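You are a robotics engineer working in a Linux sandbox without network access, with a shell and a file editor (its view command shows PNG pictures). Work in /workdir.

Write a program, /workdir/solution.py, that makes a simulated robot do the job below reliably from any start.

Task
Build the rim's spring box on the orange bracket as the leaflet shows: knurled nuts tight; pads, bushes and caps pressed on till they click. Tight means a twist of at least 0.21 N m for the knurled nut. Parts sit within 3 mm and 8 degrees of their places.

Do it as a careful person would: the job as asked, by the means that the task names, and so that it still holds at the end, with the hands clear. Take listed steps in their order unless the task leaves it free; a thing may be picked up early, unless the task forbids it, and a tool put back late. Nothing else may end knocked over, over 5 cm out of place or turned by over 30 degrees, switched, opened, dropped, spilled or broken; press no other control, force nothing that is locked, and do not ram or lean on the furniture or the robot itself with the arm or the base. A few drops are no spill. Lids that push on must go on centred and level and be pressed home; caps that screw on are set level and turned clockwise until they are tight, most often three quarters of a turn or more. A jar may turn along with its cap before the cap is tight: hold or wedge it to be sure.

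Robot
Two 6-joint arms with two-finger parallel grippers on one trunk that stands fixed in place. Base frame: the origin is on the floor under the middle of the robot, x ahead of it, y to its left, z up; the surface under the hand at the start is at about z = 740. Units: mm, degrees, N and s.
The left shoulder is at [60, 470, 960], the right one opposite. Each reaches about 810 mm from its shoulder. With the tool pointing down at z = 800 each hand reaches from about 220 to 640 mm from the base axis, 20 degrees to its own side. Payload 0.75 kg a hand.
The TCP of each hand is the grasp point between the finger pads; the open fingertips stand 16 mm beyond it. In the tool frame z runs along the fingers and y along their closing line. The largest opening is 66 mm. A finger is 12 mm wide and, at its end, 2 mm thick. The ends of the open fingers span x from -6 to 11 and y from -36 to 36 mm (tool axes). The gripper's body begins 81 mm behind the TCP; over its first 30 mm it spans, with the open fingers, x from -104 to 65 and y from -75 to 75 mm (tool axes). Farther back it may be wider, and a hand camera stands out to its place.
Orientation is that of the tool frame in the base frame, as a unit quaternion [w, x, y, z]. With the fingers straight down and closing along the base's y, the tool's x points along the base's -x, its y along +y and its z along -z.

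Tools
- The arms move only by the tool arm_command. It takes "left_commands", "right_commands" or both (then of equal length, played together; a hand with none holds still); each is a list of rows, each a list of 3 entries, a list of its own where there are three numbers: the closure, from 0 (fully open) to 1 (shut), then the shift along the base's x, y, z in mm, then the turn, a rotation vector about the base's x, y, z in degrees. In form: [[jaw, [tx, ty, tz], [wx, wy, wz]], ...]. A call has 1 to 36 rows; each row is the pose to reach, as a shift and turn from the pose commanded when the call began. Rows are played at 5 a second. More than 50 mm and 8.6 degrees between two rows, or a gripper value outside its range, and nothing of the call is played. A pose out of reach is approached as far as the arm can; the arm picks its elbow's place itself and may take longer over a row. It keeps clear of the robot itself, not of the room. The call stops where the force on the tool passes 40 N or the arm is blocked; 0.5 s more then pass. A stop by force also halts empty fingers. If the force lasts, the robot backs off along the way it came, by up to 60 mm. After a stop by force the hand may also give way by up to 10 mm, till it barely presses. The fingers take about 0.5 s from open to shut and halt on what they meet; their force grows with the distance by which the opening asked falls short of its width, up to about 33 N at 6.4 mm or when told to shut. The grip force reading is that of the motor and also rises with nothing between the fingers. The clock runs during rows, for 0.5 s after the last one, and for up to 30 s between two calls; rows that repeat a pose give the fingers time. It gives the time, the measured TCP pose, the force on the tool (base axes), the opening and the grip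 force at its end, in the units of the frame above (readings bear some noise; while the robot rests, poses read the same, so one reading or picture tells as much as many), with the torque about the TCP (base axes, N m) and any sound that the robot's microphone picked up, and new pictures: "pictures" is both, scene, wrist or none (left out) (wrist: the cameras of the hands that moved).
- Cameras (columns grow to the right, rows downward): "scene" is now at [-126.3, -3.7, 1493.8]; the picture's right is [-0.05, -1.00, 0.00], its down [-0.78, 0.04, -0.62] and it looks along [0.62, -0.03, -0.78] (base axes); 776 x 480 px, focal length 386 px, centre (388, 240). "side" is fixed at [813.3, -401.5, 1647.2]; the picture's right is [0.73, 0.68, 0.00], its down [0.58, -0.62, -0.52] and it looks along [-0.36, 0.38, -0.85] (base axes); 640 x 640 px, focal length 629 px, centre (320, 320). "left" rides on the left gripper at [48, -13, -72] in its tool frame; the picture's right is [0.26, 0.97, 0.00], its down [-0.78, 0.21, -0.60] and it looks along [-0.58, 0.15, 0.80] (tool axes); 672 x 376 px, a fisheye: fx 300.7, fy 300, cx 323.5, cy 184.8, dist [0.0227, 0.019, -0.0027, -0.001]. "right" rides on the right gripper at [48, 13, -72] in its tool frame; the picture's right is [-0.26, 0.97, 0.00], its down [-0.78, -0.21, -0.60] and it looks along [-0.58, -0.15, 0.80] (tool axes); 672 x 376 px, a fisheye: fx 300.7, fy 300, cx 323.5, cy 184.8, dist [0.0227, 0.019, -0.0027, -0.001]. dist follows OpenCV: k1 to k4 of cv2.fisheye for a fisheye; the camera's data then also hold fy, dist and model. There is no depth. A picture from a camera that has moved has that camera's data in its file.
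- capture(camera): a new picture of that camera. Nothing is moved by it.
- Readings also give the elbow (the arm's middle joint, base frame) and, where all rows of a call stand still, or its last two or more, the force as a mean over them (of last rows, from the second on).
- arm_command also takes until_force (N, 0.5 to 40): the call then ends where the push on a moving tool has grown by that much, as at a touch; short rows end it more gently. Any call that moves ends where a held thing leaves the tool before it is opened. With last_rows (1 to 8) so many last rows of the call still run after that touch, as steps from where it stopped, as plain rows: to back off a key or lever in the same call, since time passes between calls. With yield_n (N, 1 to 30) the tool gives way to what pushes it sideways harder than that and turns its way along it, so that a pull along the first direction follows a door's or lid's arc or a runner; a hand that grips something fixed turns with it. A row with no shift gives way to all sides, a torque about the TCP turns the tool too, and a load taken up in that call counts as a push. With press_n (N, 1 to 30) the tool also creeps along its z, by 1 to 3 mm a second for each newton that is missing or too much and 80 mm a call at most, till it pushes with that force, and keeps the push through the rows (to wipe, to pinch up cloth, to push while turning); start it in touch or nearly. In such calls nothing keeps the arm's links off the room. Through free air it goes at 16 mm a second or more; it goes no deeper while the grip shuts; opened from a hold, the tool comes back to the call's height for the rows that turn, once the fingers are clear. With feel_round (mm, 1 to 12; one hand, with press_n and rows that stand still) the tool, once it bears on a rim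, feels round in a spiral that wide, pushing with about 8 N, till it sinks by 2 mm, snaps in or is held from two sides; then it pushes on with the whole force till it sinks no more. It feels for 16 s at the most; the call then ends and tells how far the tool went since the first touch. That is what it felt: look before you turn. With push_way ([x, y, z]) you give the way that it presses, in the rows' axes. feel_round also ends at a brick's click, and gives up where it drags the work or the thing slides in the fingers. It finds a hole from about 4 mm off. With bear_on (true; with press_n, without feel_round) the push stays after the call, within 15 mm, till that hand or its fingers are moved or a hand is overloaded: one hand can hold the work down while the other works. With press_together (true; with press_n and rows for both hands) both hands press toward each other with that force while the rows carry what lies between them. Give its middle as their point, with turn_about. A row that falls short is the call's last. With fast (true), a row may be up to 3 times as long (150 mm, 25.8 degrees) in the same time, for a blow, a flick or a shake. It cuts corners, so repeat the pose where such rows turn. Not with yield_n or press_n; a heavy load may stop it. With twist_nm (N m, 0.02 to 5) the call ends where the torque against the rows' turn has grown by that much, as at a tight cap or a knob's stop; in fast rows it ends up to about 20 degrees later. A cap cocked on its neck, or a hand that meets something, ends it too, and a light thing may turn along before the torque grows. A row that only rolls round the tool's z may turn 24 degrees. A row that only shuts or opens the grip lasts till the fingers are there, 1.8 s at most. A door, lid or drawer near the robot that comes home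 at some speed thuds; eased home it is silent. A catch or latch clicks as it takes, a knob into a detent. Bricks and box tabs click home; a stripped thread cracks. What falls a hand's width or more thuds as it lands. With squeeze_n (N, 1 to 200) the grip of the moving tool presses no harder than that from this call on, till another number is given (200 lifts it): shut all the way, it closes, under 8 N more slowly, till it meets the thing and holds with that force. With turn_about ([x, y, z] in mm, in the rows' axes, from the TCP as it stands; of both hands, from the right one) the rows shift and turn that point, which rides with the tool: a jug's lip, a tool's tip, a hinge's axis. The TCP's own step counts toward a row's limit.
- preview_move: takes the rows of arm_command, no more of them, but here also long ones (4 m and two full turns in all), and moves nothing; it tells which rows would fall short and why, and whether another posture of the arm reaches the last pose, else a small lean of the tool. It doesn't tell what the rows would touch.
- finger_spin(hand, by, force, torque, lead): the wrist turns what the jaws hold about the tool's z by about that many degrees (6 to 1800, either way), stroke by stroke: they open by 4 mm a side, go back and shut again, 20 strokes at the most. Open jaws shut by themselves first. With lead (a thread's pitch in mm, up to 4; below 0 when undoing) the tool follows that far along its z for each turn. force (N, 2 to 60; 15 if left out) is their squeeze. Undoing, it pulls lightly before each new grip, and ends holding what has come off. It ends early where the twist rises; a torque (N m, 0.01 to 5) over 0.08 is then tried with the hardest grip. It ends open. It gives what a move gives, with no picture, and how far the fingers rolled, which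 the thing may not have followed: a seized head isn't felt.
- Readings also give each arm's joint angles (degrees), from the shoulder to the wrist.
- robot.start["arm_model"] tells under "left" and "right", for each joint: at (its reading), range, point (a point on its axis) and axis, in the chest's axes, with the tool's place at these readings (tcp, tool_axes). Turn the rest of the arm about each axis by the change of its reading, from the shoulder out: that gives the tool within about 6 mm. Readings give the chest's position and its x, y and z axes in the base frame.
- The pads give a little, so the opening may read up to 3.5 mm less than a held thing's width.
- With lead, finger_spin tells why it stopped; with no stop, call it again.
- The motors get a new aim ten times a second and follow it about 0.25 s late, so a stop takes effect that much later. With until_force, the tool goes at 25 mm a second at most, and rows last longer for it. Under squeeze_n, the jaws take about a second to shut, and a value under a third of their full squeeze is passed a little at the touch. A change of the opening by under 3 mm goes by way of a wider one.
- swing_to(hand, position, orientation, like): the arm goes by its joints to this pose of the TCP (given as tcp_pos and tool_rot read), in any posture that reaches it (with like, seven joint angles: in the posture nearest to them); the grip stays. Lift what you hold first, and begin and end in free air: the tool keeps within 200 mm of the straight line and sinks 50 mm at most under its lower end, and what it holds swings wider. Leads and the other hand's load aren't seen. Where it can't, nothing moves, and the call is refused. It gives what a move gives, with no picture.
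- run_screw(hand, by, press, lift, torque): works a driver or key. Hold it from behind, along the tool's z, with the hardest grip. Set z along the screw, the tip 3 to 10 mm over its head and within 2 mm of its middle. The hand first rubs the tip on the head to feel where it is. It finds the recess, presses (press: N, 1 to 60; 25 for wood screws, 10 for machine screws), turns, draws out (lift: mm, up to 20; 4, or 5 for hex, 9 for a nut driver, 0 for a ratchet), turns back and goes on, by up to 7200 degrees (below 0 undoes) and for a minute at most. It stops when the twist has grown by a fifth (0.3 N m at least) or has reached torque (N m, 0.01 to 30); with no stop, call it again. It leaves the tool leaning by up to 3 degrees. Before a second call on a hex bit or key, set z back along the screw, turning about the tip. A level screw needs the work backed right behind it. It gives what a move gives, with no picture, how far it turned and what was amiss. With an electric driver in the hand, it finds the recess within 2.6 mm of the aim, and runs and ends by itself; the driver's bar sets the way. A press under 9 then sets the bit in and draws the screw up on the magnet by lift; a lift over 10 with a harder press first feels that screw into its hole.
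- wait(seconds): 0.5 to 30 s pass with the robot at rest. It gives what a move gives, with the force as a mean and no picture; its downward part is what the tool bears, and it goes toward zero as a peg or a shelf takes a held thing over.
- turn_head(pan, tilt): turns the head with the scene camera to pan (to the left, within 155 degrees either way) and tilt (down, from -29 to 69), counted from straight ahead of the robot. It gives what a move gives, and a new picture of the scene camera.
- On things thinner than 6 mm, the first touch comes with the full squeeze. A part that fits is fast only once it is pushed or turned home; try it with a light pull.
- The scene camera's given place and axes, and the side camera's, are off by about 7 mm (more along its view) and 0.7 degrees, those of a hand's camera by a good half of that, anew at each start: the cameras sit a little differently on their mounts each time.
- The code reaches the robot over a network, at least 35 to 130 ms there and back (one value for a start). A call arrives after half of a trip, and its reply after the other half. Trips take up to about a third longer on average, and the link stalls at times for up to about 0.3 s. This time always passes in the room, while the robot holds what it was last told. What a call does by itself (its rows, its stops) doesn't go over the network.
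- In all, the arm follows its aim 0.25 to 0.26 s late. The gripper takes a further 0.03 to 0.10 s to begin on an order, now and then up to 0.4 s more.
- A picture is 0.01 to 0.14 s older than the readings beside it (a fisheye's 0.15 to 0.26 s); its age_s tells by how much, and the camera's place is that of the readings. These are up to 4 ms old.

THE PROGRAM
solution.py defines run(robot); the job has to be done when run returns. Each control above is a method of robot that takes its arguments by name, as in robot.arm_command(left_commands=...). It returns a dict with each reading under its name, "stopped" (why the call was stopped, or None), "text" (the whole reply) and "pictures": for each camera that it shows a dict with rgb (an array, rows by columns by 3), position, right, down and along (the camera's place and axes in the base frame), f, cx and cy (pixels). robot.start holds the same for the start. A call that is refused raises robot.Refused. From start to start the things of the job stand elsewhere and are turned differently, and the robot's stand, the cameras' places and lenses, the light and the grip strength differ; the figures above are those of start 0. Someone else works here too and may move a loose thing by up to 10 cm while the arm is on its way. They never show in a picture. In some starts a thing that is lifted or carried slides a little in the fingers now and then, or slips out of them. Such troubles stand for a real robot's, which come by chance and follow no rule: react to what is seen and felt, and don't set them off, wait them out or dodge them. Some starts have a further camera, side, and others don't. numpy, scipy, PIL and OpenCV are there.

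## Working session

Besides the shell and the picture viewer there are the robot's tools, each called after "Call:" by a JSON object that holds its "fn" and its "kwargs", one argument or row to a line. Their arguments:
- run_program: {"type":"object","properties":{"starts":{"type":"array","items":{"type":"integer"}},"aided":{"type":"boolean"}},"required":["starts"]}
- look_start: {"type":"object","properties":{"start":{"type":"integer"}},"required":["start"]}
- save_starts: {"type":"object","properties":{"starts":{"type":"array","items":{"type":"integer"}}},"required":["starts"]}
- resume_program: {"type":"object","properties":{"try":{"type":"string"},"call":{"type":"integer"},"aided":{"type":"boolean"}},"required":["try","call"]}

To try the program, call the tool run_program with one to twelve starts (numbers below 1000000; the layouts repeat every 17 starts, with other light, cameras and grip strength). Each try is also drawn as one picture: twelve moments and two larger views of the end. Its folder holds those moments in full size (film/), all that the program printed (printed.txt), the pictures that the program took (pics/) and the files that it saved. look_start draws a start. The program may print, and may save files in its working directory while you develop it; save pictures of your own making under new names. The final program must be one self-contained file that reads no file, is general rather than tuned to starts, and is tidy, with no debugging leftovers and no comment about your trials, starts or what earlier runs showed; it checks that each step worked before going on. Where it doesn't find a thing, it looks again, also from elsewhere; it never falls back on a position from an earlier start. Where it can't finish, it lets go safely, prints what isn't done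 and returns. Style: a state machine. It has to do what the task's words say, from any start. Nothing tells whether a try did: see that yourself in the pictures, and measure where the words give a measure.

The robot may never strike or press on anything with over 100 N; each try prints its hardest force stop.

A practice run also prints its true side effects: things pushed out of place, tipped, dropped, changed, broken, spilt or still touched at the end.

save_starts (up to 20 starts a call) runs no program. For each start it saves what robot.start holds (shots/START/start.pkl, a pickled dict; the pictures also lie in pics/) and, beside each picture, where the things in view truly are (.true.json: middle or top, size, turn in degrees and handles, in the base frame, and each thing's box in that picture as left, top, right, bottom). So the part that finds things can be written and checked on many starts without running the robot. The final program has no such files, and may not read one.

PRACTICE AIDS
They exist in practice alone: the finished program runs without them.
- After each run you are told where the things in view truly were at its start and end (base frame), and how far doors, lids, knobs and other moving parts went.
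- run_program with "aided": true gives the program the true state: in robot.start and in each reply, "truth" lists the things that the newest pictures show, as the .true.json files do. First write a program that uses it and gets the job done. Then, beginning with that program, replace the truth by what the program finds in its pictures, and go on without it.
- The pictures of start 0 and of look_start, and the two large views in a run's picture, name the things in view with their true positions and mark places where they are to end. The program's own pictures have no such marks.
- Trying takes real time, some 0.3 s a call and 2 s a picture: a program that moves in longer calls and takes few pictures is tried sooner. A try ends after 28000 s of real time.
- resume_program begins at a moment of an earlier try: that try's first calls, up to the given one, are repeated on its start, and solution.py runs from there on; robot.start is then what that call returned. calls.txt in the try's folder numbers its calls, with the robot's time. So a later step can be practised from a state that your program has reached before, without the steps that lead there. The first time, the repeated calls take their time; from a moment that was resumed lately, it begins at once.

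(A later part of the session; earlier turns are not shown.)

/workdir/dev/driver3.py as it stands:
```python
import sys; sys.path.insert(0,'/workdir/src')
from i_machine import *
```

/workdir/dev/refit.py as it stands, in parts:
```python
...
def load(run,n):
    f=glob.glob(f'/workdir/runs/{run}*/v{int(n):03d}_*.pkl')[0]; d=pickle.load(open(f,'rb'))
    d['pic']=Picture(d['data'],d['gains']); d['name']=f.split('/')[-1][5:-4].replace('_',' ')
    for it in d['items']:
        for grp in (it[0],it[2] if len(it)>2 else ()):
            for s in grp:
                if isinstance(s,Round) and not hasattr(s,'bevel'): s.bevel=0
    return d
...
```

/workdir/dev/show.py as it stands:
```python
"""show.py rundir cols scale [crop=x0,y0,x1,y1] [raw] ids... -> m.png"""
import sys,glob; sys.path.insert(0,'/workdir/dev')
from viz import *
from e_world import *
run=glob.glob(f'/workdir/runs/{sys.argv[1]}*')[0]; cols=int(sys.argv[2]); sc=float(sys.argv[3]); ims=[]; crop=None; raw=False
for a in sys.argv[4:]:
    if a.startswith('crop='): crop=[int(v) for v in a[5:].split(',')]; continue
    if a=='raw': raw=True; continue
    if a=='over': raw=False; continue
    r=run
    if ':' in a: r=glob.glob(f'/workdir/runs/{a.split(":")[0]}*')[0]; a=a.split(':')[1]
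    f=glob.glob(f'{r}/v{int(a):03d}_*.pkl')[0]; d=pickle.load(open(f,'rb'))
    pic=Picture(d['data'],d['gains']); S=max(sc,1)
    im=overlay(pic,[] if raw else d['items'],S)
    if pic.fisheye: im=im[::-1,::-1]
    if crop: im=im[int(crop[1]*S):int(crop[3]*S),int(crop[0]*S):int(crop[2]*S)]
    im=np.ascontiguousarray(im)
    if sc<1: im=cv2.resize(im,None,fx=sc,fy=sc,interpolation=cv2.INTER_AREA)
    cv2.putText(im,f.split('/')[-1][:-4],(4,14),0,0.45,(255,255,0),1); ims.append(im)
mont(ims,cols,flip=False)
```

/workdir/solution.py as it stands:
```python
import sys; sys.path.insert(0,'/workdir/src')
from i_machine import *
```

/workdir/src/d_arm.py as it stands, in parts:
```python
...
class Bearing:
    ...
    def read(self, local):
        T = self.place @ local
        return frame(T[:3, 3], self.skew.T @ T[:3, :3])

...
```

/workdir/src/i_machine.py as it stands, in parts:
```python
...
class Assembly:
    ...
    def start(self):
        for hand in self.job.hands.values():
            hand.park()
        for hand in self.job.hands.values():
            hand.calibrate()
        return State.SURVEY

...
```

Call:
{"fn": "run_program", "kwargs": {
  "starts": [0,1,2,3,4,5,6,7,8,9,10,11]
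}}

```text
start 0: the program ran to its end; ended at 576 s after 329 calls; force stops 0; side effects: none; picture: runs/043_start0/film.png
truly, at the start (base frame, mm): rim bracket middle [587.0, 13.0, 794.0], turned -82.0 degrees; rocker plate middle [647.0, 245.0, 754.0], turned -95.0 degrees; hinge pin middle [671.0, -267.0, 770.0], turned 0.0 degrees; spring cup middle [471.0, 290.0, 757.0], turned -117.0 degrees; coil spring middle [574.0, -196.0, 774.0], turned -99.0 degrees; spring keeper middle [559.0, -295.0, 758.0], turned -99.0 degrees; keeper washer middle [521.0, -188.0, 761.0], turned -99.0 degrees; spring cup middle [448.0, 245.0, 757.0], turned -117.0 degrees; coil spring middle [566.0, -245.0, 774.0], turned -29.0 degrees; spring keeper middle [551.0, -344.0, 758.0], turned -99.0 degrees; keeper washer middle [514.0, -238.0, 761.0], turned -99.0 degrees; pin cap middle [670.0, -147.0, 770.0], turned 0.0 degrees; bump pad middle [447.0, 358.0, 760.0], turned -117.0 degrees; mounting bush middle [402.0, 269.0, 759.0], turned -117.0 degrees; knurled nut middle [507.0, -287.0, 758.0], turned -99.0 degrees; thread cap middle [463.0, -230.0, 759.0], turned -99.0 degrees
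truly, at the end (base frame, mm): rim bracket middle [314.0, 20.0, 794.0], turned -90.0 degrees; rocker plate middle [319.0, 21.0, 775.0], turned -90.0 degrees; hinge pin middle [264.0, 4.0, 771.0], turned 0.0 degrees; spring cup middle [471.0, 289.0, 757.0], turned -117.0 degrees; coil spring middle [574.0, -196.0, 774.0], turned -99.0 degrees; spring keeper middle [559.0, -295.0, 758.0], turned -99.0 degrees; keeper washer middle [521.0, -188.0, 761.0], turned -99.0 degrees; spring cup middle [448.0, 245.0, 757.0], turned -117.0 degrees; coil spring middle [566.0, -245.0, 774.0], turned -29.0 degrees; spring keeper middle [551.0, -344.0, 758.0], turned -99.0 degrees; keeper washer middle [514.0, -238.0, 761.0], turned -99.0 degrees; pin cap middle [428.0, -8.0, 749.0], turned 33.0 degrees; bump pad middle [372.0, -10.0, 753.0], turned 89.0 degrees; mounting bush middle [359.0, -54.0, 748.0], turned -131.0 degrees; knurled nut middle [507.0, -287.0, 758.0], turned -99.0 degrees; thread cap middle [463.0, -230.0, 759.0], turned -99.0 degrees
Not done: pin cap
Not done: cup
Not done: cup
Not done: spring
Not done: spring
Not done: keeper
Not done: keeper
Not done: washer
Not done: washer
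Not done: nut
Not done: nut
Not done: thread cap
Not done: thread cap

start 1: the program ran to its end; ended at 394 s after 231 calls; force stops 0; side effects: none; picture: runs/043_start1/film.png
truly, at the start (base frame, mm): rim bracket middle [576.0, 32.0, 794.0], turned -97.0 degrees; rocker plate middle [664.0, 211.0, 754.0], turned -83.0 degrees; hinge pin middle [658.0, -282.0, 770.0], turned -22.0 degrees; spring cup middle [486.0, 287.0, 757.0], turned -106.0 degrees; coil spring middle [545.0, -131.0, 774.0], turned -93.0 degrees; spring keeper middle [540.0, -231.0, 758.0], turned -93.0 degrees; keeper washer middle [492.0, -128.0, 761.0], turned -93.0 degrees; spring cup middle [472.0, 239.0, 757.0], turned -106.0 degrees; coil spring middle [542.0, -181.0, 774.0], turned -23.0 degrees; spring keeper middle [537.0, -281.0, 758.0], turned -93.0 degrees; keeper washer middle [489.0, -178.0, 761.0], turned -93.0 degrees; pin cap middle [703.0, -171.0, 770.0], turned -22.0 degrees; bump pad middle [450.0, 349.0, 760.0], turned -106.0 degrees; mounting bush middle [422.0, 253.0, 759.0], turned -106.0 degrees; knurled nut middle [487.0, -228.0, 758.0], turned -93.0 degrees; thread cap middle [437.0, -176.0, 759.0], turned -93.0 degrees
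truly, at the end (base frame, mm): rim bracket middle [298.0, -8.0, 794.0], turned -89.0 degrees; rocker plate middle [664.0, 211.0, 754.0], turned -82.0 degrees; hinge pin middle [658.0, -282.0, 770.0], turned -22.0 degrees; spring cup middle [486.0, 287.0, 757.0], turned -106.0 degrees; coil spring middle [545.0, -131.0, 774.0], turned -93.0 degrees; spring keeper middle [540.0, -231.0, 758.0], turned -93.0 degrees; keeper washer middle [492.0, -128.0, 761.0], turned -93.0 degrees; spring cup middle [472.0, 239.0, 757.0], turned -106.0 degrees; coil spring middle [542.0, -181.0, 774.0], turned -23.0 degrees; spring keeper middle [537.0, -281.0, 758.0], turned -93.0 degrees; keeper washer middle [489.0, -178.0, 761.0], turned -93.0 degrees; pin cap middle [703.0, -171.0, 770.0], turned -22.0 degrees; bump pad middle [357.0, -36.0, 753.0], turned 81.0 degrees; mounting bush middle [345.0, -81.0, 748.0], turned -123.0 degrees; knurled nut middle [487.0, -228.0, 758.0], turned -93.0 degrees; thread cap middle [437.0, -176.0, 759.0], turned -93.0 degrees
Not done: rocker
Not done: pin
Not done: pin cap
Not done: cup
Not done: cup
Not done: spring
Not done: spring
Not done: keeper
Not done: keeper
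Not done: washer
Not done: washer
Not done: nut
Not done: nut
Not done: thread cap
Not done: thread cap

start 2: the program ran to its end; ended at 380 s after 231 calls; force stops 0; side effects: none; picture: runs/043_start2/film.png
truly, at the start (base frame, mm): rim bracket middle [532.0, -4.0, 794.0], turned -78.0 degrees; rocker plate middle [666.0, 257.0, 754.0], turned -58.0 degrees; hinge pin middle [695.0, -197.0, 770.0], turned 12.0 degrees; spring cup middle [492.0, 307.0, 757.0], turned -86.0 degrees; coil spring middle [511.0, -158.0, 774.0], turned -89.0 degrees; spring keeper middle [514.0, -258.0, 758.0], turned -89.0 degrees; keeper washer middle [458.0, -160.0, 761.0], turned -89.0 degrees; spring cup middle [495.0, 257.0, 757.0], turned -86.0 degrees; coil spring middle [512.0, -208.0, 774.0], turned -19.0 degrees; spring keeper middle [515.0, -308.0, 758.0], turned -89.0 degrees; keeper washer middle [459.0, -210.0, 761.0], turned -89.0 degrees; pin cap middle [671.0, -79.0, 770.0], turned 12.0 degrees; bump pad middle [437.0, 353.0, 760.0], turned -86.0 degrees; mounting bush middle [443.0, 253.0, 759.0], turned -86.0 degrees; knurled nut middle [461.0, -260.0, 758.0], turned -89.0 degrees; thread cap middle [408.0, -211.0, 759.0], turned -89.0 degrees
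truly, at the end (base frame, mm): rim bracket middle [311.0, 9.0, 794.0], turned -88.0 degrees; rocker plate middle [665.0, 256.0, 754.0], turned -59.0 degrees; hinge pin middle [695.0, -197.0, 770.0], turned 12.0 degrees; spring cup middle [492.0, 306.0, 757.0], turned -86.0 degrees; coil spring middle [511.0, -158.0, 774.0], turned -89.0 degrees; spring keeper middle [514.0, -258.0, 758.0], turned -89.0 degrees; keeper washer middle [458.0, -160.0, 761.0], turned -89.0 degrees; spring cup middle [495.0, 256.0, 757.0], turned -86.0 degrees; coil spring middle [512.0, -208.0, 774.0], turned -19.0 degrees; spring keeper middle [515.0, -308.0, 758.0], turned -89.0 degrees; keeper washer middle [459.0, -210.0, 761.0], turned -89.0 degrees; pin cap middle [671.0, -79.0, 770.0], turned 12.0 degrees; bump pad middle [370.0, -19.0, 753.0], turned 128.0 degrees; mounting bush middle [358.0, -63.0, 748.0], turned -99.0 degrees; knurled nut middle [461.0, -260.0, 758.0], turned -89.0 degrees; thread cap middle [408.0, -211.0, 759.0], turned -89.0 degrees
Not done: rocker
Not done: pin
Not done: pin cap
Not done: cup
Not done: cup
Not done: spring
Not done: spring
Not done: keeper
Not done: keeper
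Not done: washer
Not done: washer
Not done: nut
Not done: nut
Not done: thread cap
Not done: thread cap

start 3: the program ran to its end; ended at 1303 s after 699 calls; force stops 0; side effects: none; picture: runs/043_start3/film.png
truly, at the start (base frame, mm): rim bracket middle [578.0, 8.0, 794.0], turned -91.0 degrees; rocker plate middle [659.0, 203.0, 754.0], turned -107.0 degrees; hinge pin middle [609.0, -300.0, 770.0], turned 17.0 degrees; spring cup middle [470.0, 271.0, 757.0], turned -63.0 degrees; coil spring middle [427.0, -147.0, 774.0], turned -70.0 degrees; spring keeper middle [460.0, -241.0, 758.0], turned -70.0 degrees; keeper washer middle [377.0, -165.0, 761.0], turned -70.0 degrees; spring cup middle [492.0, 226.0, 757.0], turned -63.0 degrees; coil spring middle [443.0, -194.0, 774.0], turned 0.0 degrees; spring keeper middle [477.0, -289.0, 758.0], turned -70.0 degrees; keeper washer middle [394.0, -212.0, 761.0], turned -70.0 degrees; pin cap middle [573.0, -186.0, 770.0], turned 17.0 degrees; bump pad middle [401.0, 292.0, 760.0], turned -63.0 degrees; mounting bush middle [446.0, 203.0, 759.0], turned -63.0 degrees; knurled nut middle [410.0, -259.0, 758.0], turned -70.0 degrees; thread cap middle [345.0, -230.0, 759.0], turned -70.0 degrees
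truly, at the end (base frame, mm): rim bracket middle [324.0, -14.0, 794.0], turned -95.0 degrees; rocker plate middle [330.0, -13.0, 775.0], turned -96.0 degrees; hinge pin middle [275.0, -10.0, 771.0], turned -5.0 degrees; spring cup middle [343.0, -44.0, 770.0], turned -80.0 degrees; coil spring middle [348.0, 12.0, 790.0], turned -80.0 degrees; spring keeper middle [349.0, 12.0, 814.0], turned -43.0 degrees; keeper washer middle [348.0, 12.0, 822.0], turned -126.0 degrees; spring cup middle [349.0, 11.0, 770.0], turned -2.0 degrees; coil spring middle [344.0, -44.0, 791.0], turned 11.0 degrees; spring keeper middle [344.0, -44.0, 819.0], turned -41.0 degrees; keeper washer middle [344.0, -44.0, 826.0], turned -124.0 degrees; pin cap middle [281.0, 55.0, 771.0], turned -5.0 degrees; bump pad middle [379.0, -49.0, 753.0], turned 151.0 degrees; mounting bush middle [363.0, -92.0, 748.0], turned -83.0 degrees; knurled nut middle [349.0, 12.0, 829.0], turned -96.0 degrees; thread cap middle [345.0, -230.0, 759.0], turned -70.0 degrees
Not done: nut
Not done: nut
Not done: thread cap
Not done: thread cap

start 4: the program ran to its end; ended at 127 s after 78 calls; force stops 1, the hardest at 40 N; side effects: sb base is still touched; picture: runs/043_start4/film.png
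truly, at the start (base frame, mm): rim bracket middle [609.0, 28.0, 794.0], turned -85.0 degrees; rocker plate middle [659.0, 229.0, 754.0], turned -76.0 degrees; hinge pin middle [676.0, -246.0, 770.0], turned -12.0 degrees; spring cup middle [479.0, 324.0, 757.0], turned -69.0 degrees; coil spring middle [521.0, -153.0, 774.0], turned -64.0 degrees; spring keeper middle [565.0, -243.0, 758.0], turned -64.0 degrees; keeper washer middle [473.0, -176.0, 761.0], turned -64.0 degrees; spring cup middle [497.0, 278.0, 757.0], turned -69.0 degrees; coil spring middle [543.0, -198.0, 774.0], turned 6.0 degrees; spring keeper middle [586.0, -288.0, 758.0], turned -64.0 degrees; keeper washer middle [495.0, -221.0, 761.0], turned -64.0 degrees; pin cap middle [700.0, -128.0, 770.0], turned -12.0 degrees; bump pad middle [413.0, 353.0, 760.0], turned -69.0 degrees; mounting bush middle [448.0, 259.0, 759.0], turned -69.0 degrees; knurled nut middle [517.0, -266.0, 758.0], turned -64.0 degrees; thread cap middle [448.0, -244.0, 759.0], turned -64.0 degrees
truly, at the end (base frame, mm): rim bracket middle [297.0, 44.0, 814.0], turned -87.0 degrees; rocker plate middle [659.0, 229.0, 754.0], turned -76.0 degrees; hinge pin middle [676.0, -246.0, 770.0], turned -12.0 degrees; spring cup middle [479.0, 324.0, 757.0], turned -69.0 degrees; coil spring middle [521.0, -153.0, 774.0], turned -64.0 degrees; spring keeper middle [565.0, -243.0, 758.0], turned -64.0 degrees; keeper washer middle [473.0, -176.0, 761.0], turned -64.0 degrees; spring cup middle [497.0, 278.0, 757.0], turned -69.0 degrees; coil spring middle [543.0, -198.0, 774.0], turned 6.0 degrees; spring keeper middle [586.0, -288.0, 758.0], turned -64.0 degrees; keeper washer middle [495.0, -221.0, 761.0], turned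 -64.0 degrees; pin cap middle [700.0, -128.0, 770.0], turned -12.0 degrees; bump pad middle [413.0, 353.0, 760.0], turned -69.0 degrees; mounting bush middle [448.0, 259.0, 759.0], turned -69.0 degrees; knurled nut middle [517.0, -266.0, 758.0], turned -64.0 degrees; thread cap middle [448.0, -244.0, 759.0], turned -64.0 degrees
Not done: bush
Not done: bush
Not done: pad
Not done: pad
Not done: rocker
Not done: pin
Not done: pin cap
Not done: cup
Not done: cup
Not done: spring
Not done: spring
Not done: keeper
Not done: keeper
Not done: washer
Not done: washer
Not done: nut
Not done: nut
Not done: thread cap
Not done: thread cap

start 5: the program ran to its end; ended at 104 s after 74 calls; force stops 1, the hardest at 40 N; side effects: sb base is still touched; picture: runs/043_start5/film.png
truly, at the start (base frame, mm): rim bracket middle [567.0, 8.0, 794.0], turned -95.0 degrees; rocker plate middle [653.0, 211.0, 754.0], turned -95.0 degrees; hinge pin middle [699.0, -232.0, 770.0], turned 3.0 degrees; spring cup middle [504.0, 279.0, 757.0], turned -106.0 degrees; coil spring middle [589.0, -201.0, 774.0], turned -110.0 degrees; spring keeper middle [554.0, -295.0, 758.0], turned -110.0 degrees; keeper washer middle [540.0, -182.0, 761.0], turned -110.0 degrees; spring cup middle [491.0, 231.0, 757.0], turned -106.0 degrees; coil spring middle [572.0, -248.0, 774.0], turned -40.0 degrees; spring keeper middle [537.0, -341.0, 758.0], turned -110.0 degrees; keeper washer middle [522.0, -229.0, 761.0], turned -110.0 degrees; pin cap middle [692.0, -112.0, 770.0], turned 3.0 degrees; bump pad middle [468.0, 341.0, 760.0], turned -106.0 degrees; mounting bush middle [441.0, 245.0, 759.0], turned -106.0 degrees; knurled nut middle [505.0, -276.0, 758.0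], turned -110.0 degrees; thread cap middle [473.0, -211.0, 759.0], turned -110.0 degrees
truly, at the end (base frame, mm): rim bracket middle [287.0, 69.0, 819.0], turned -92.0 degrees; rocker plate middle [653.0, 211.0, 754.0], turned -95.0 degrees; hinge pin middle [699.0, -232.0, 770.0], turned 3.0 degrees; spring cup middle [504.0, 279.0, 757.0], turned -106.0 degrees; coil spring middle [589.0, -201.0, 774.0], turned -110.0 degrees; spring keeper middle [554.0, -295.0, 758.0], turned -110.0 degrees; keeper washer middle [540.0, -182.0, 761.0], turned -110.0 degrees; spring cup middle [491.0, 231.0, 757.0], turned -106.0 degrees; coil spring middle [572.0, -248.0, 774.0], turned -40.0 degrees; spring keeper middle [537.0, -341.0, 758.0], turned -110.0 degrees; keeper washer middle [522.0, -229.0, 761.0], turned -110.0 degrees; pin cap middle [692.0, -112.0, 770.0], turned 3.0 degrees; bump pad middle [468.0, 341.0, 760.0], turned -106.0 degrees; mounting bush middle [441.0, 245.0, 759.0], turned -106.0 degrees; knurled nut middle [505.0, -276.0, 758.0], turned -110.0 degrees; thread cap middle [473.0, -211.0, 759.0], turned -110.0 degrees
Not done: bush
Not done: bush
Not done: pad
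Not done: pad
Not done: rocker
Not done: pin
Not done: pin cap
Not done: cup
Not done: cup
Not done: spring
Not done: spring
Not done: keeper
Not done: keeper
Not done: washer
Not done: washer
Not done: nut
Not done: nut
Not done: thread cap
Not done: thread cap

start 6: the program ran to its end; ended at 521 s after 285 calls; force stops 0; side effects: none; picture: runs/043_start6/film.png
truly, at the start (base frame, mm): rim bracket middle [529.0, 14.0, 794.0], turned -88.0 degrees; rocker plate middle [666.0, 245.0, 754.0], turned -78.0 degrees; hinge pin middle [688.0, -220.0, 770.0], turned -1.0 degrees; spring cup middle [501.0, 324.0, 757.0], turned -99.0 degrees; coil spring middle [580.0, -182.0, 774.0], turned -96.0 degrees; spring keeper middle [571.0, -281.0, 758.0], turned -96.0 degrees; keeper washer middle [527.0, -177.0, 761.0], turned -96.0 degrees; spring cup middle [493.0, 274.0, 757.0], turned -99.0 degrees; coil spring middle [575.0, -232.0, 774.0], turned -26.0 degrees; spring keeper middle [566.0, -331.0, 758.0], turned -96.0 degrees; keeper washer middle [523.0, -226.0, 761.0], turned -96.0 degrees; pin cap middle [689.0, -100.0, 770.0], turned -1.0 degrees; bump pad middle [457.0, 381.0, 760.0], turned -99.0 degrees; mounting bush middle [442.0, 282.0, 759.0], turned -99.0 degrees; knurled nut middle [518.0, -276.0, 758.0], turned -96.0 degrees; thread cap middle [471.0, -221.0, 759.0], turned -96.0 degrees
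truly, at the end (base frame, mm): rim bracket middle [302.0, -7.0, 794.0], turned -88.0 degrees; rocker plate middle [308.0, -5.0, 775.0], turned -89.0 degrees; hinge pin middle [252.0, -7.0, 771.0], turned 2.0 degrees; spring cup middle [501.0, 323.0, 757.0], turned -99.0 degrees; coil spring middle [580.0, -182.0, 774.0], turned -96.0 degrees; spring keeper middle [571.0, -281.0, 758.0], turned -96.0 degrees; keeper washer middle [527.0, -177.0, 761.0], turned -96.0 degrees; spring cup middle [493.0, 274.0, 757.0], turned -99.0 degrees; coil spring middle [575.0, -232.0, 774.0], turned -26.0 degrees; spring keeper middle [566.0, -331.0, 758.0], turned -96.0 degrees; keeper washer middle [523.0, -226.0, 761.0], turned -96.0 degrees; pin cap middle [688.0, -101.0, 770.0], turned -9.0 degrees; mounting bush middle [350.0, -79.0, 748.0], turned -119.0 degrees; knurled nut middle [518.0, -276.0, 758.0], turned -96.0 degrees; thread cap middle [471.0, -221.0, 759.0], turned -96.0 degrees; bump pad middle [359.0, 25.0, 753.0], turned 128.0 degrees
Not done: pin cap
Not done: cup
Not done: cup
Not done: spring
Not done: spring
Not done: keeper
Not done: keeper
Not done: washer
Not done: washer
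Not done: nut
Not done: nut
Not done: thread cap
Not done: thread cap

start 7: the program ran to its end; ended at 624 s after 356 calls; force stops 0; side effects: none; picture: runs/043_start7/film.png
truly, at the start (base frame, mm): rim bracket middle [596.0, 30.0, 794.0], turned -98.0 degrees; rocker plate middle [650.0, 253.0, 754.0], turned -93.0 degrees; hinge pin middle [670.0, -273.0, 770.0], turned 1.0 degrees; spring cup middle [509.0, 313.0, 757.0], turned -93.0 degrees; coil spring middle [588.0, -150.0, 774.0], turned -85.0 degrees; spring keeper middle [597.0, -249.0, 758.0], turned -85.0 degrees; keeper washer middle [535.0, -155.0, 761.0], turned -85.0 degrees; spring cup middle [507.0, 263.0, 757.0], turned -93.0 degrees; coil spring middle [592.0, -199.0, 774.0], turned -15.0 degrees; spring keeper middle [602.0, -299.0, 758.0], turned -85.0 degrees; keeper washer middle [540.0, -204.0, 761.0], turned -85.0 degrees; pin cap middle [667.0, -153.0, 770.0], turned 1.0 degrees; bump pad middle [460.0, 365.0, 760.0], turned -93.0 degrees; mounting bush middle [455.0, 265.0, 759.0], turned -93.0 degrees; knurled nut middle [544.0, -254.0, 758.0], turned -85.0 degrees; thread cap middle [488.0, -209.0, 759.0], turned -85.0 degrees
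truly, at the end (base frame, mm): rim bracket middle [340.0, 17.0, 794.0], turned -92.0 degrees; rocker plate middle [344.0, 18.0, 775.0], turned -93.0 degrees; hinge pin middle [289.0, 17.0, 771.0], turned -2.0 degrees; spring cup middle [509.0, 312.0, 757.0], turned -93.0 degrees; coil spring middle [588.0, -150.0, 774.0], turned -85.0 degrees; spring keeper middle [597.0, -249.0, 758.0], turned -85.0 degrees; keeper washer middle [535.0, -155.0, 761.0], turned -85.0 degrees; spring cup middle [507.0, 262.0, 757.0], turned -93.0 degrees; coil spring middle [592.0, -199.0, 774.0], turned -15.0 degrees; spring keeper middle [602.0, -299.0, 758.0], turned -85.0 degrees; keeper washer middle [540.0, -204.0, 761.0], turned -85.0 degrees; pin cap middle [298.0, 307.0, 749.0], turned -96.0 degrees; bump pad middle [396.0, -15.0, 753.0], turned 106.0 degrees; mounting bush middle [382.0, -58.0, 748.0], turned -117.0 degrees; knurled nut middle [544.0, -254.0, 758.0], turned -85.0 degrees; thread cap middle [488.0, -209.0, 759.0], turned -85.0 degrees
Not done: pin cap
Not done: cup
Not done: cup
Not done: spring
Not done: spring
Not done: keeper
Not done: keeper
Not done: washer
Not done: washer
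Not done: nut
Not done: nut
Not done: thread cap
Not done: thread cap

start 8: the program ran to its end; ended at 73 s after 55 calls; force stops 1, the hardest at 40 N; side effects: sb base is still touched; picture: runs/043_start8/film.png
truly, at the start (base frame, mm): rim bracket middle [533.0, 28.0, 794.0], turned -81.0 degrees; rocker plate middle [666.0, 206.0, 754.0], turned -83.0 degrees; hinge pin middle [690.0, -240.0, 770.0], turned 9.0 degrees; spring cup middle [516.0, 289.0, 757.0], turned -107.0 degrees; coil spring middle [578.0, -149.0, 774.0], turned -90.0 degrees; spring keeper middle [577.0, -249.0, 758.0], turned -90.0 degrees; keeper washer middle [525.0, -148.0, 761.0], turned -90.0 degrees; spring cup middle [502.0, 241.0, 757.0], turned -107.0 degrees; coil spring middle [578.0, -199.0, 774.0], turned -20.0 degrees; spring keeper middle [577.0, -299.0, 758.0], turned -90.0 degrees; keeper washer middle [525.0, -198.0, 761.0], turned -90.0 degrees; pin cap middle [671.0, -121.0, 770.0], turned 9.0 degrees; bump pad middle [480.0, 352.0, 760.0], turned -107.0 degrees; mounting bush middle [452.0, 256.0, 759.0], turned -107.0 degrees; knurled nut middle [524.0, -248.0, 758.0], turned -90.0 degrees; thread cap middle [473.0, -198.0, 759.0], turned -90.0 degrees
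truly, at the end (base frame, mm): rim bracket middle [289.0, 61.0, 819.0], turned -94.0 degrees; rocker plate middle [666.0, 206.0, 754.0], turned -83.0 degrees; hinge pin middle [690.0, -240.0, 770.0], turned 9.0 degrees; spring cup middle [516.0, 289.0, 757.0], turned -107.0 degrees; coil spring middle [578.0, -149.0, 774.0], turned -90.0 degrees; spring keeper middle [577.0, -249.0, 758.0], turned -90.0 degrees; keeper washer middle [525.0, -148.0, 761.0], turned -90.0 degrees; spring cup middle [502.0, 241.0, 757.0], turned -107.0 degrees; coil spring middle [578.0, -199.0, 774.0], turned -20.0 degrees; spring keeper middle [577.0, -299.0, 758.0], turned -90.0 degrees; keeper washer middle [525.0, -198.0, 761.0], turned -90.0 degrees; pin cap middle [671.0, -121.0, 770.0], turned 9.0 degrees; bump pad middle [480.0, 352.0, 760.0], turned -107.0 degrees; mounting bush middle [452.0, 256.0, 759.0], turned -107.0 degrees; knurled nut middle [524.0, -248.0, 758.0], turned -90.0 degrees; thread cap middle [473.0, -198.0, 759.0], turned -90.0 degrees
Not done: bush
Not done: bush
Not done: pad
Not done: pad
Not done: rocker
Not done: pin
Not done: pin cap
Not done: cup
Not done: cup
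Not done: spring
Not done: spring
Not done: keeper
Not done: keeper
Not done: washer
Not done: washer
Not done: nut
Not done: nut
Not done: thread cap
Not done: thread cap

start 9: the program ran to its end; ended at 469 s after 260 calls; force stops 0; side effects: sb pin is still touched; picture: runs/043_start9/film.png
truly, at the start (base frame, mm): rim bracket middle [550.0, 27.0, 794.0], turned -92.0 degrees; rocker plate middle [668.0, 248.0, 754.0], turned -99.0 degrees; hinge pin middle [667.0, -246.0, 770.0], turned -10.0 degrees; spring cup middle [485.0, 297.0, 757.0], turned -91.0 degrees; coil spring middle [574.0, -157.0, 774.0], turned -93.0 degrees; spring keeper middle [568.0, -257.0, 758.0], turned -93.0 degrees; keeper washer middle [521.0, -154.0, 761.0], turned -93.0 degrees; spring cup middle [484.0, 247.0, 757.0], turned -91.0 degrees; coil spring middle [571.0, -207.0, 774.0], turned -23.0 degrees; spring keeper middle [565.0, -307.0, 758.0], turned -93.0 degrees; keeper washer middle [518.0, -204.0, 761.0], turned -93.0 degrees; pin cap middle [689.0, -128.0, 770.0], turned -10.0 degrees; bump pad middle [434.0, 348.0, 760.0], turned -91.0 degrees; mounting bush middle [432.0, 248.0, 759.0], turned -91.0 degrees; knurled nut middle [515.0, -254.0, 758.0], turned -93.0 degrees; thread cap middle [466.0, -201.0, 759.0], turned -93.0 degrees
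truly, at the end (base frame, mm): rim bracket middle [301.0, -9.0, 794.0], turned -90.0 degrees; rocker plate middle [305.0, -10.0, 775.0], turned -91.0 degrees; hinge pin middle [250.0, -66.0, 771.0], turned -3.0 degrees; spring cup middle [485.0, 297.0, 757.0], turned -91.0 degrees; coil spring middle [574.0, -157.0, 774.0], turned -93.0 degrees; spring keeper middle [568.0, -257.0, 758.0], turned -93.0 degrees; keeper washer middle [521.0, -154.0, 761.0], turned -93.0 degrees; spring cup middle [484.0, 247.0, 757.0], turned -91.0 degrees; coil spring middle [571.0, -207.0, 774.0], turned -23.0 degrees; spring keeper middle [565.0, -307.0, 758.0], turned -93.0 degrees; keeper washer middle [518.0, -204.0, 761.0], turned -93.0 degrees; pin cap middle [689.0, -128.0, 770.0], turned -17.0 degrees; bump pad middle [359.0, -39.0, 753.0], turned 119.0 degrees; mounting bush middle [345.0, -83.0, 748.0], turned -101.0 degrees; knurled nut middle [515.0, -254.0, 758.0], turned -93.0 degrees; thread cap middle [466.0, -201.0, 759.0], turned -93.0 degrees
Not done: pin
Not done: pin cap
Not done: cup
Not done: cup
Not done: spring
Not done: spring
Not done: keeper
Not done: keeper
Not done: washer
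Not done: washer
Not done: nut
Not done: nut
Not done: thread cap
Not done: thread cap

start 10: the program ran to its end; ended at 1518 s after 811 calls; force stops 0; side effects: none; picture: runs/043_start10/film.png
truly, at the start (base frame, mm): rim bracket middle [619.0, 29.0, 794.0], turned -89.0 degrees; rocker plate middle [651.0, 238.0, 754.0], turned -99.0 degrees; hinge pin middle [628.0, -278.0, 770.0], turned 14.0 degrees; spring cup middle [483.0, 246.0, 757.0], turned -95.0 degrees; coil spring middle [482.0, -114.0, 774.0], turned -80.0 degrees; spring keeper middle [499.0, -213.0, 758.0], turned -80.0 degrees; keeper washer middle [430.0, -123.0, 761.0], turned -80.0 degrees; spring cup middle [479.0, 196.0, 757.0], turned -95.0 degrees; coil spring middle [490.0, -163.0, 774.0], turned -10.0 degrees; spring keeper middle [507.0, -262.0, 758.0], turned -80.0 degrees; keeper washer middle [438.0, -172.0, 761.0], turned -80.0 degrees; pin cap middle [600.0, -162.0, 770.0], turned 14.0 degrees; bump pad middle [435.0, 300.0, 760.0], turned -95.0 degrees; mounting bush middle [427.0, 201.0, 759.0], turned -95.0 degrees; knurled nut middle [447.0, -221.0, 758.0], turned -80.0 degrees; thread cap middle [387.0, -181.0, 759.0], turned -80.0 degrees
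truly, at the end (base frame, mm): rim bracket middle [316.0, 9.0, 794.0], turned -93.0 degrees; rocker plate middle [322.0, 10.0, 775.0], turned -94.0 degrees; hinge pin middle [267.0, 14.0, 771.0], turned -4.0 degrees; spring cup middle [336.0, -20.0, 770.0], turned -129.0 degrees; coil spring middle [340.0, 37.0, 790.0], turned -79.0 degrees; spring keeper middle [340.0, 36.0, 814.0], turned -154.0 degrees; keeper washer middle [340.0, 36.0, 822.0], turned 149.0 degrees; spring cup middle [340.0, 37.0, 770.0], turned -18.0 degrees; coil spring middle [335.0, -19.0, 791.0], turned 12.0 degrees; spring keeper middle [336.0, -20.0, 815.0], turned -46.0 degrees; keeper washer middle [336.0, -20.0, 822.0], turned -124.0 degrees; pin cap middle [271.0, 79.0, 771.0], turned -4.0 degrees; bump pad middle [372.0, -24.0, 753.0], turned 105.0 degrees; mounting bush middle [357.0, -67.0, 748.0], turned -118.0 degrees; knurled nut middle [340.0, 36.0, 829.0], turned 112.0 degrees; thread cap middle [387.0, -182.0, 759.0], turned -80.0 degrees
Not done: nut
Not done: thread cap
Not done: thread cap

start 11: the program ran to its end; ended at 531 s after 311 calls; force stops 0; side effects: none; picture: runs/043_start11/film.png
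truly, at the start (base frame, mm): rim bracket middle [541.0, 26.0, 794.0], turned -115.0 degrees; rocker plate middle [669.0, 242.0, 754.0], turned -101.0 degrees; hinge pin middle [677.0, -262.0, 770.0], turned -4.0 degrees; spring cup middle [443.0, 305.0, 757.0], turned -80.0 degrees; coil spring middle [493.0, -182.0, 774.0], turned -57.0 degrees; spring keeper middle [548.0, -266.0, 758.0], turned -57.0 degrees; keeper washer middle [449.0, -211.0, 761.0], turned -57.0 degrees; spring cup middle [452.0, 256.0, 757.0], turned -80.0 degrees; coil spring middle [521.0, -224.0, 774.0], turned 13.0 degrees; spring keeper middle [575.0, -308.0, 758.0], turned -57.0 degrees; keeper washer middle [476.0, -253.0, 761.0], turned -57.0 degrees; pin cap middle [686.0, -143.0, 770.0], turned -4.0 degrees; bump pad middle [383.0, 345.0, 760.0], turned -80.0 degrees; mounting bush middle [401.0, 247.0, 759.0], turned -80.0 degrees; knurled nut middle [504.0, -295.0, 758.0], turned -57.0 degrees; thread cap middle [433.0, -282.0, 759.0], turned -57.0 degrees
truly, at the end (base frame, mm): rim bracket middle [321.0, 35.0, 794.0], turned -88.0 degrees; rocker plate middle [325.0, 35.0, 775.0], turned -87.0 degrees; hinge pin middle [272.0, 15.0, 771.0], turned 3.0 degrees; spring cup middle [444.0, 306.0, 757.0], turned -80.0 degrees; coil spring middle [493.0, -182.0, 774.0], turned -57.0 degrees; spring keeper middle [548.0, -266.0, 758.0], turned -57.0 degrees; keeper washer middle [449.0, -211.0, 761.0], turned -57.0 degrees; spring cup middle [452.0, 256.0, 757.0], turned -80.0 degrees; coil spring middle [521.0, -224.0, 774.0], turned 13.0 degrees; spring keeper middle [575.0, -308.0, 758.0], turned -57.0 degrees; keeper washer middle [476.0, -253.0, 761.0], turned -57.0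 degrees; pin cap middle [445.0, 13.0, 749.0], turned 35.0 degrees; bump pad middle [380.0, 7.0, 753.0], turned 134.0 degrees; mounting bush middle [369.0, -37.0, 748.0], turned -93.0 degrees; knurled nut middle [504.0, -295.0, 758.0], turned -57.0 degrees; thread cap middle [433.0, -282.0, 759.0], turned -57.0 degrees
Not done: pin cap
Not done: cup
Not done: cup
Not done: spring
Not done: spring
Not done: keeper
Not done: keeper
Not done: washer
Not done: washer
Not done: nut
Not done: nut
Not done: thread cap
Not done: thread cap
```

```bash
cd /workdir; cat > S <<'E'
#!/bin/bash
# S run : one-line summary of each start
for d in $(ls -d /workdir/runs/$1*|sort -V); do echo "$(basename $d) steps=$(grep -E 'CKPT [0-9]+ ' $d/log.txt|tail -1|awk '{print $(NF-2)}') $(grep -E 'TROUBLE|Error|DOUBTS' $d/log.txt | sed 's/^\[ *\([0-9]*\)[.0-9]* #\([0-9]*\)\]/#\2/; s/TROUBLE //; s/; the commanded.*//; s/stopped: stopped in row//' | cut -c1-${W:-95} | head -${N:-6} | tr '\n' '|')"; done
E
chmod +x S; ./S 043
```

```text
043_start0 steps=6 #296 CHECK DOUBTS pin -3.8501364070696127|#315 the pin is not where it was|
043_start1 steps=4 #217 the rocker was missed|
043_start2 steps=4 #217 the rocker was missed|
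043_start3 steps=15 #357 CHECK DOUBTS pin cap -3.7684185149526144|#592 CHECK DOUBTS washer 4.809922547209936|#685 the nut is not on its stud|
043_start4 steps=0 #73 the left arm was  5 (left hand): the force on the tool passed its limit at 40 N (the readin|#78 the left arm was  7 (left hand): the arm was blocked (hand on something outside)|
043_start5 steps=0 #69 the left arm was  5 (left hand): the force on the tool passed its limit at 40 N (the readin|#74 the left arm was  7 (left hand): the arm was blocked (hand on something outside)|
043_start6 steps=6 #273 the right arm was stopped: out of reach|#285 the right arm was stopped: out of reach|
043_start7 steps=6 #273 CHECK DOUBTS pin -5.562742271654741|#342 the pin cap does not click|
043_start8 steps=0 #50 the left arm was  5 (left hand): the force on the tool passed its limit at 40 N (the readin|#55 the left arm was  7 (left hand): the arm was blocked (hand on something outside)|
043_start9 steps=5 #253 the right arm was stopped: out of reach|#260 the right arm was stopped: out of reach|
043_start10 steps=16 #797 the right arm was stopped: out of reach|
043_start11 steps=6 #275 CHECK DOUBTS pin None|#297 the pin is not where it was|
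```

```bash
cd /workdir
for d in $(ls -d runs/043*|sort -V); do python3 - $d <<'E'
import sys,os,glob,time
d=sys.argv[1]; f=sorted(glob.glob(d+'/v*.pkl')); t=[os.path.getmtime(x) for x in f]
sim=float(open(d+'/calls.txt').read().split('\n')[-2].split()[1]); c=open(d+'/calls.txt').read()
print(d[5:],time.strftime('%H:%M:%S',time.gmtime(min(t))),time.strftime('%H:%M:%S',time.gmtime(max(t))),'real',int(max(t)-min(t)),'sim',sim,'captures',c.count('capture'),'moves',c.count('arm_command'))
E
done; nproc; du -sh runs; df -h /workdir | tail -1
```

```text
043_start0 21:43:15 21:59:07 real 951 sim 576.2 captures 106 moves 218
043_start1 21:42:30 21:54:34 real 723 sim 393.9 captures 84 moves 141
043_start2 21:43:15 21:54:06 real 650 sim 380.2 captures 70 moves 157
043_start3 21:41:52 22:25:26 real 2614 sim 1303.3 captures 184 moves 510
043_start4 21:43:15 21:47:50 real 275 sim 126.7 captures 33 moves 43
043_start5 21:43:08 21:46:51 real 222 sim 104.2 captures 31 moves 41
043_start6 21:42:29 21:56:46 real 857 sim 520.9 captures 86 moves 196
043_start7 21:41:51 22:01:57 real 1205 sim 623.5 captures 111 moves 241
043_start8 21:42:36 21:45:30 real 174 sim 73.1 captures 24 moves 30
043_start9 21:41:49 21:55:22 real 813 sim 469.4 captures 84 moves 173
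043_start10 21:41:47 22:33:41 real 3113 sim 1517.8 captures 199 moves 607
043_start11 21:42:31 21:57:32 real 900 sim 531.3 captures 93 moves 214
2
4.1G	runs
/dev/vda        252G  5.5G   76G   7% /
```

```bash
cd /workdir; for s in 8 4; do W=150 ./L 043_start$s "BRING" "survey|settle| part |sight |in hand| off " | grep -B9 -m1 TROUBLE; echo; done; ./L 043_start5 "BRING" | grep -E "drag|lag|gap|offset" | head -30
```

```text
43 play 6 cmd [64. 28.5 102.4 2.6 45.2 61.5] q [63.1 29.8 103.9 2.6 44.5 62.5] sag [0.9 -0.5 -1.7 0.2 0.8 -1.2] 418 [5.0, -7.4, -12.9]
44 lag [293.7 36.8] [1.2 -0.8 -0.1 0. 0. -0.] sag [0.8 -0.9 1.4 0.3 -0.5 -1.3]
45 play 4 cmd [63.8 30.4 101.3 3. 45.8 61.1] q [63.2 29.8 103.8 2.9 44.7 62.5] sag [0.9 -0.4 -1.8 0.2 0.8 -1.1] 419 [-2.3, 7.2, -5.0]
46 lag [293.7 36.8] [2.4 0. -0.4 0. 0. 0.1] sag [0.7 -0.8 1.3 0.1 -0.6 -1.4]
47 play 3 cmd [63.3 30.3 100.5 2.8 46.1 62.7] q [63.3 30.1 103. 2.6 45.5 62.7] sag [0.1 0.4 -3.2 -0.1 1.4 0.2] 421 [-3.4, 6.6, -9.3]
48 play 3 cmd [63.3 30.3 100.5 2.8 46.1 62.7] q [63.5 30.2 102.8 2.7 45.6 62.4] sag [0.1 0.4 -3.2 -0.1 1.4 0.2] 422 [-2.8, 5.4, -8.5]
49 play 7 cmd [63.3 26. 98.3 2.2 51.6 62.9] q [63.5 30. 100.4 2.2 50.8 62.8] sag [0.1 0.4 -3.2 -0.1 1.4 0.2] 431 [4.5, -9.1, -24.3]
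50 SAID stopped in row 5 (left hand): the force on the tool passed its limit at 40 N (the readings are from after the stop); the commanded pose is now
50 play 19 cmd [22.5 -11.3 107.7 0. 78.2 22.4] q [63.4 29.9 98.9 1.9 55.6 62.9] sag [0.1 -3.1 -1.6 0.2 0.6 0.1] 437 [0.3, 0.3, -4.3]
50 TROUBLE the left arm was stopped: stopped in row 5 (left hand): the force on the tool passed its limit at 40 N (the readings are from after the sto

66 play 7 cmd [63.4 29.1 103. -0.5 47.4 59.] q [61.9 29.9 104.2 -1. 46.6 61.2] sag [1. 0.2 -1.7 0. 1.1 -0.7] 417 [5.1, -0.6, -0.6]
67 lag [300.9 52.] [-5. -3.7 0. 0. 0. -2.5] sag [1.2 0.2 -0.3 0.1 0.5 -1.5]
68 play 4 cmd [63.5 31. 103. -0.4 47.4 57.3] q [62.1 29.8 104.2 -0.8 46.6 61.] sag [1.2 0.2 -1.7 0.1 1.1 -1.5] 417 [3.8, -0.3, 6.7]
69 lag [300.9 52.] [-3.1 -3. -0. 0. 0. -2.2] sag [1.3 0.2 -0.3 0.2 0.5 -2.6]
70 play 3 cmd [62.1 29.9 102.9 -0.8 47.2 61.] q [62.1 29.8 104.2 -0.8 46.6 61.] sag [0. 0. -1.4 0. 0.6 -0.] 417 [1.3, -1.0, -0.4]
71 play 3 cmd [62.1 29.9 102.9 -0.8 47.2 61.] q [61.8 29.7 104.5 -1.1 46.9 61.9] sag [0. 0. -1.4 0. 0.6 -0.] 416 [0.2, 1.1, -2.7]
72 play 7 cmd [62.1 25. 101.9 -0.8 52.2 61.7] q [62.1 28.5 103.8 -1.2 51.5 62.] sag [0. 0. -1.4 0. 0.6 -0.] 419 [5.6, -8.1, -21.7]
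73 SAID stopped in row 5 (left hand): the force on the tool passed its limit at 40 N (the readings are from after the stop); the commanded pose is now
73 play 20 cmd [22.4 -10.8 107.9 0.4 78.2 22.1] q [62.1 28.4 102.3 -1.4 56.9 62.2] sag [0. -2.5 -1.4 0.2 0.5 -0.2] 424 [-1.5, 2.8, -5.5]
73 TROUBLE the left arm was stopped: stopped in row 5 (left hand): the force on the tool passed its limit at 40 N (the readings are from after the sto

6 drag left 12
13 gap 3.8
14 offset [-4.9 -3.3 2.1]
16 lag [551.1 11.3] [-7.3 -4.4 -0.1 0. 0. -1.4] sag [0.3 -0.2 0.4 0.1 -0.1 -0.1]
18 lag [535.7 12.9] [-11.7 -7.9 0. 0. 0. -2.5] sag [0.8 -0.6 1.2 0.1 -0.6 -0.2]
20 lag [520.4 14.5] [-11.4 -10.2 -0. 0. 0. -3.2] sag [1.3 -0.7 1.4 0.2 -0.7 -0.4]
22 lag [505. 16.1] [-9. -8.5 -0.4 0. 0. -3.] sag [1.8 -0.8 1.7 0.1 -1. -0.8]
24 lag [489.7 17.7] [2.6 -0. 0.3 0. 0. 0.] sag [1.7 -0.6 1.4 -0. -0.9 -1.]
26 lag [474.3 19.3] [-1.4 0.7 -0.1 0. 0. 0.3] sag [1.7 -0.7 1.5 0.2 -0.9 -1.1]
28 lag [459. 21.] [-1.1 0.5 0. 0. 0. -0.] sag [1.7 -0.8 1.7 0.4 -1. -1.2]
30 lag [443.6 22.6] [-1.1 0.6 -0. 0. 0. 0.] sag [1.7 -0.8 1.9 0.4 -1.1 -1.2]
32 lag [428.3 24.2] [0.3 0.2 0. 0. 0. 0.1] sag [1.6 -0.8 1.9 0.5 -1.2 -1.2]
34 lag [412.9 25.8] [0.3 0.6 0.1 0. 0. 0.2] sag [1.6 -0.8 1.8 0.4 -1. -0.9]
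36 lag [397.6 27.4] [-0.2 0.4 0.1 0. 0. 0.] sag [1.6 -0.8 1.8 0.4 -1.1 -0.9]
38 lag [382.2 29.] [1. 0.4 -0. 0. 0. 0.5] sag [1.6 -0.7 1.7 0.4 -1. -0.7]
40 lag [366.9 30.6] [3.1 0.4 -0.1 0. 0. 0.1] sag [1.4 -0.6 1.7 0.5 -1.1 -0.8]
42 lag [351.5 32.2] [0.8 0.7 0.2 0. 0. 0.1] sag [1.3 -0.7 1.7 0.4 -1.2 -0.8]
44 lag [336.2 33.8] [-1.6 0.8 0.1 0. 0. 0.] sag [1.4 -0.7 1.9 0.5 -1.2 -0.6]
46 lag [336.2 33.8] [1.4 0.9 0.1 0. 0. 0.1] sag [1.3 -0.7 1.9 0.5 -1.2 -0.8]
52 drag left 0
58 gap 3.3
59 offset [-4.2 -2.5 3.2]
61 lag [312.4 34.5] [-7.7 -4.8 0.1 0. 0. -1.5] sag [0.5 0.1 -0.3 0. 0.4 -0.2]
63 lag [290.8 39.5] [-8.7 -4.6 -0.1 0. 0. -2.4] sag [0.9 0.1 -0.2 0.1 0.4 -0.9]
65 lag [290.8 39.5] [-2.5 -2.4 -0. 0. 0. -1.9] sag [0.9 0.2 -0.2 0.3 0.4 -1.8]
```

```bash
cd /workdir; ls runs/043_start8 | grep pkl | tail -6 | tr '\n' ' '; python3 - <<'E'
import pickle,glob
for s in (8,4,5):
    for f in sorted(glob.glob(f'/workdir/runs/043_start{s}/v*trouble_left.pkl')): d=pickle.load(open(f,'rb')); print(f[-25:],d['gap'],d['read'][:3,3])
E
python3 dev/show.py 043_start8 2 0.8 raw $(ls runs/043_start8 | grep "^v" | tail -3 | head -2| cut -c2-4) >/dev/null; cp m.png m1.png; python3 - <<'E'
from PIL import Image
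a=Image.open('/workdir/m1.png'); b=Image.open('/workdir/runs/043_start8/film.png'); b=b.crop((0,600,1280,1000)).resize((a.width,int(400*a.width/1280)))
c=Image.new('RGB',(a.width,a.height+b.height)); c.paste(a,(0,0)); c.paste(b,(0,a.height)); c.save('/workdir/m.png')
E
```

```text
v019_bracket.pkl v020_bracket.pkl v021_bracket.pkl v022_bracket.pkl v023_trouble_left.pkl v024_trouble_right.pkl rt8/v023_trouble_left.pkl 36.8 [242.6  92.1 803.4]
rt4/v032_trouble_left.pkl 36.1 [249.1 121.8 801.5]
rt5/v030_trouble_left.pkl 36.7 [237.7 103.1 807. ]
```

View /workdir/m.png

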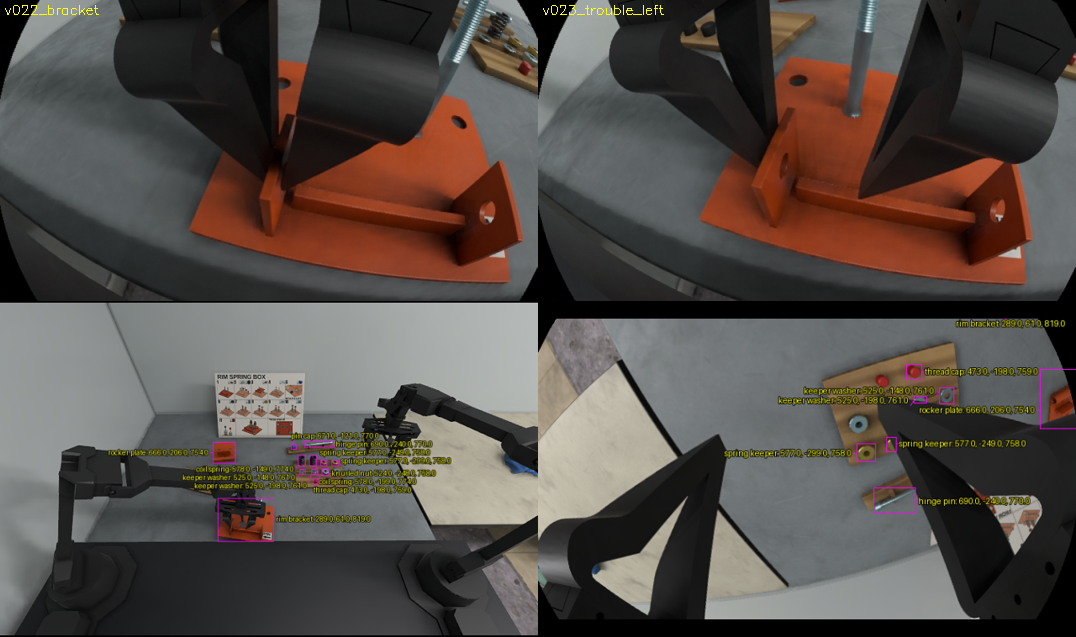

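```bash
cd /workdir; for s in 1 2; do W=170 ./L 043_start$s "FETCH rocker" "survey| part |in hand| off " | grep -B14 -m1 TROUBLE | grep -v "play"; echo; done; for s in 0 3 6 7 9 10 11; do ./L 043_start$s "FETCH rocker" | grep -E "hold rocker|gap|in hand rocker" | head -3 | cut -c1-90 | tr '\n' '|'; echo; done;  python3 dev/show.py 043_start1 2 0.8 over $(ls runs/043_start1 | grep "^v" | tail -6 | head -2| cut -c2-4) $(ls runs/043_start2 | grep "^v" | tail -6 | head -2| cut -c2-4 | sed 's/^/043_start2:/') >/dev/null
```

```text
210 sight rocker [1.4 3.2 1.4 0.5 -0. 0.4] share 0.83 141 v112_rocker
212 sight rocker [-0.1 -0.4 0.3 0. 0. 0.1] share 0.87 148 v113_rocker
213 settle [-1.1 0.6 0.1] 1.2 0.1 tilt 0.4
214 settle [1.7 0.4 1.6] 1.7 1.6 tilt 0.6
215 settle [1.3 -0.6 -0.2] 1.4 -0.2 tilt 0.5
216 settle [0.5 -0.8 0.9] 0.9 0.9 tilt 0.2
217 gap 7.0 33.4
217 TROUBLE the rocker was missed

210 sight rocker [4.3 2.5 -0.1 -0.7 -0.7 0.3] share 0.96 146 v098_rocker
212 sight rocker [-0.6 0.3 0.7 -0.1 0. 0.1] share 0.98 145 v099_rocker
213 settle [1.7 -1.7 1.3] 2.4 1.3 tilt 0.8
214 settle [-1.2 0.8 0.1] 1.5 0.1 tilt 0.4
215 settle [-1.8 1.6 -0.1] 2.4 -0.1 tilt 0.5
216 settle [-0.6 0. -0.7] 0.6 -0.7 tilt 0.2
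217 gap 8.7 33.0
217 TROUBLE the rocker was missed

196 hold rocker tool [4.7 -4.7 -89.9] [None, None, 21, 21, 22, 24, 27, 31, 35, 39, 43, 47,|203 gap 4.6 32.6|214 in hand rocker [-0.5 0. 1.4 -0.4 0.5 0.] 0.93|
200 hold rocker tool [9.4 -9.4 -89.6] [None, None, None, None, None, None, 36, 36, 38, 40,|210 gap 6.0 23.6|219 in hand rocker [-0.7 0. 1.2 -0.6 -0.2 -0.] 0.93|
168 hold rocker tool [11. -11. -89.5] [None, None, None, None, None, None, None, 40, 40, 4|180 gap 6.1 21.2|193 in hand rocker [1.3 0.1 1.8 -0.5 -1.7 -0.1] 0.96|
180 hold rocker tool [3.1 -3.1 -90.] [None, None, 19, 20, 21, 24, 27, 31, 35, 39, 43, 48, |186 gap 4.2 32.7|198 in hand rocker [0.2 -0. -0.1 -0.7 0.9 -0.1] 0.96|
174 hold rocker tool [7.9 -7.9 -89.8] [None, None, None, None, 29, 29, 30, 32, 35, 39, 43,|181 gap 5.4 33.3|192 in hand rocker [-0.3 0.1 2.4 -0.5 0.7 0.] 0.92|
207 hold rocker tool [4.7 -4.7 -89.9] [None, None, None, 23, 23, 25, 28, 31, 35, 40, 44, 4|221 gap 4.6 34.0|230 in hand rocker [-0.2 0.1 -0.6 -0.3 0.4 0.1] 0.93|
193 hold rocker tool [7.9 -7.9 -89.8] [None, None, None, None, None, 32, 32, 34, 36, 40, 4|200 gap 5.1 28.6|208 in hand rocker [-0.2 0.1 0.3 -0.3 -0.4 0.] 0.93|
```

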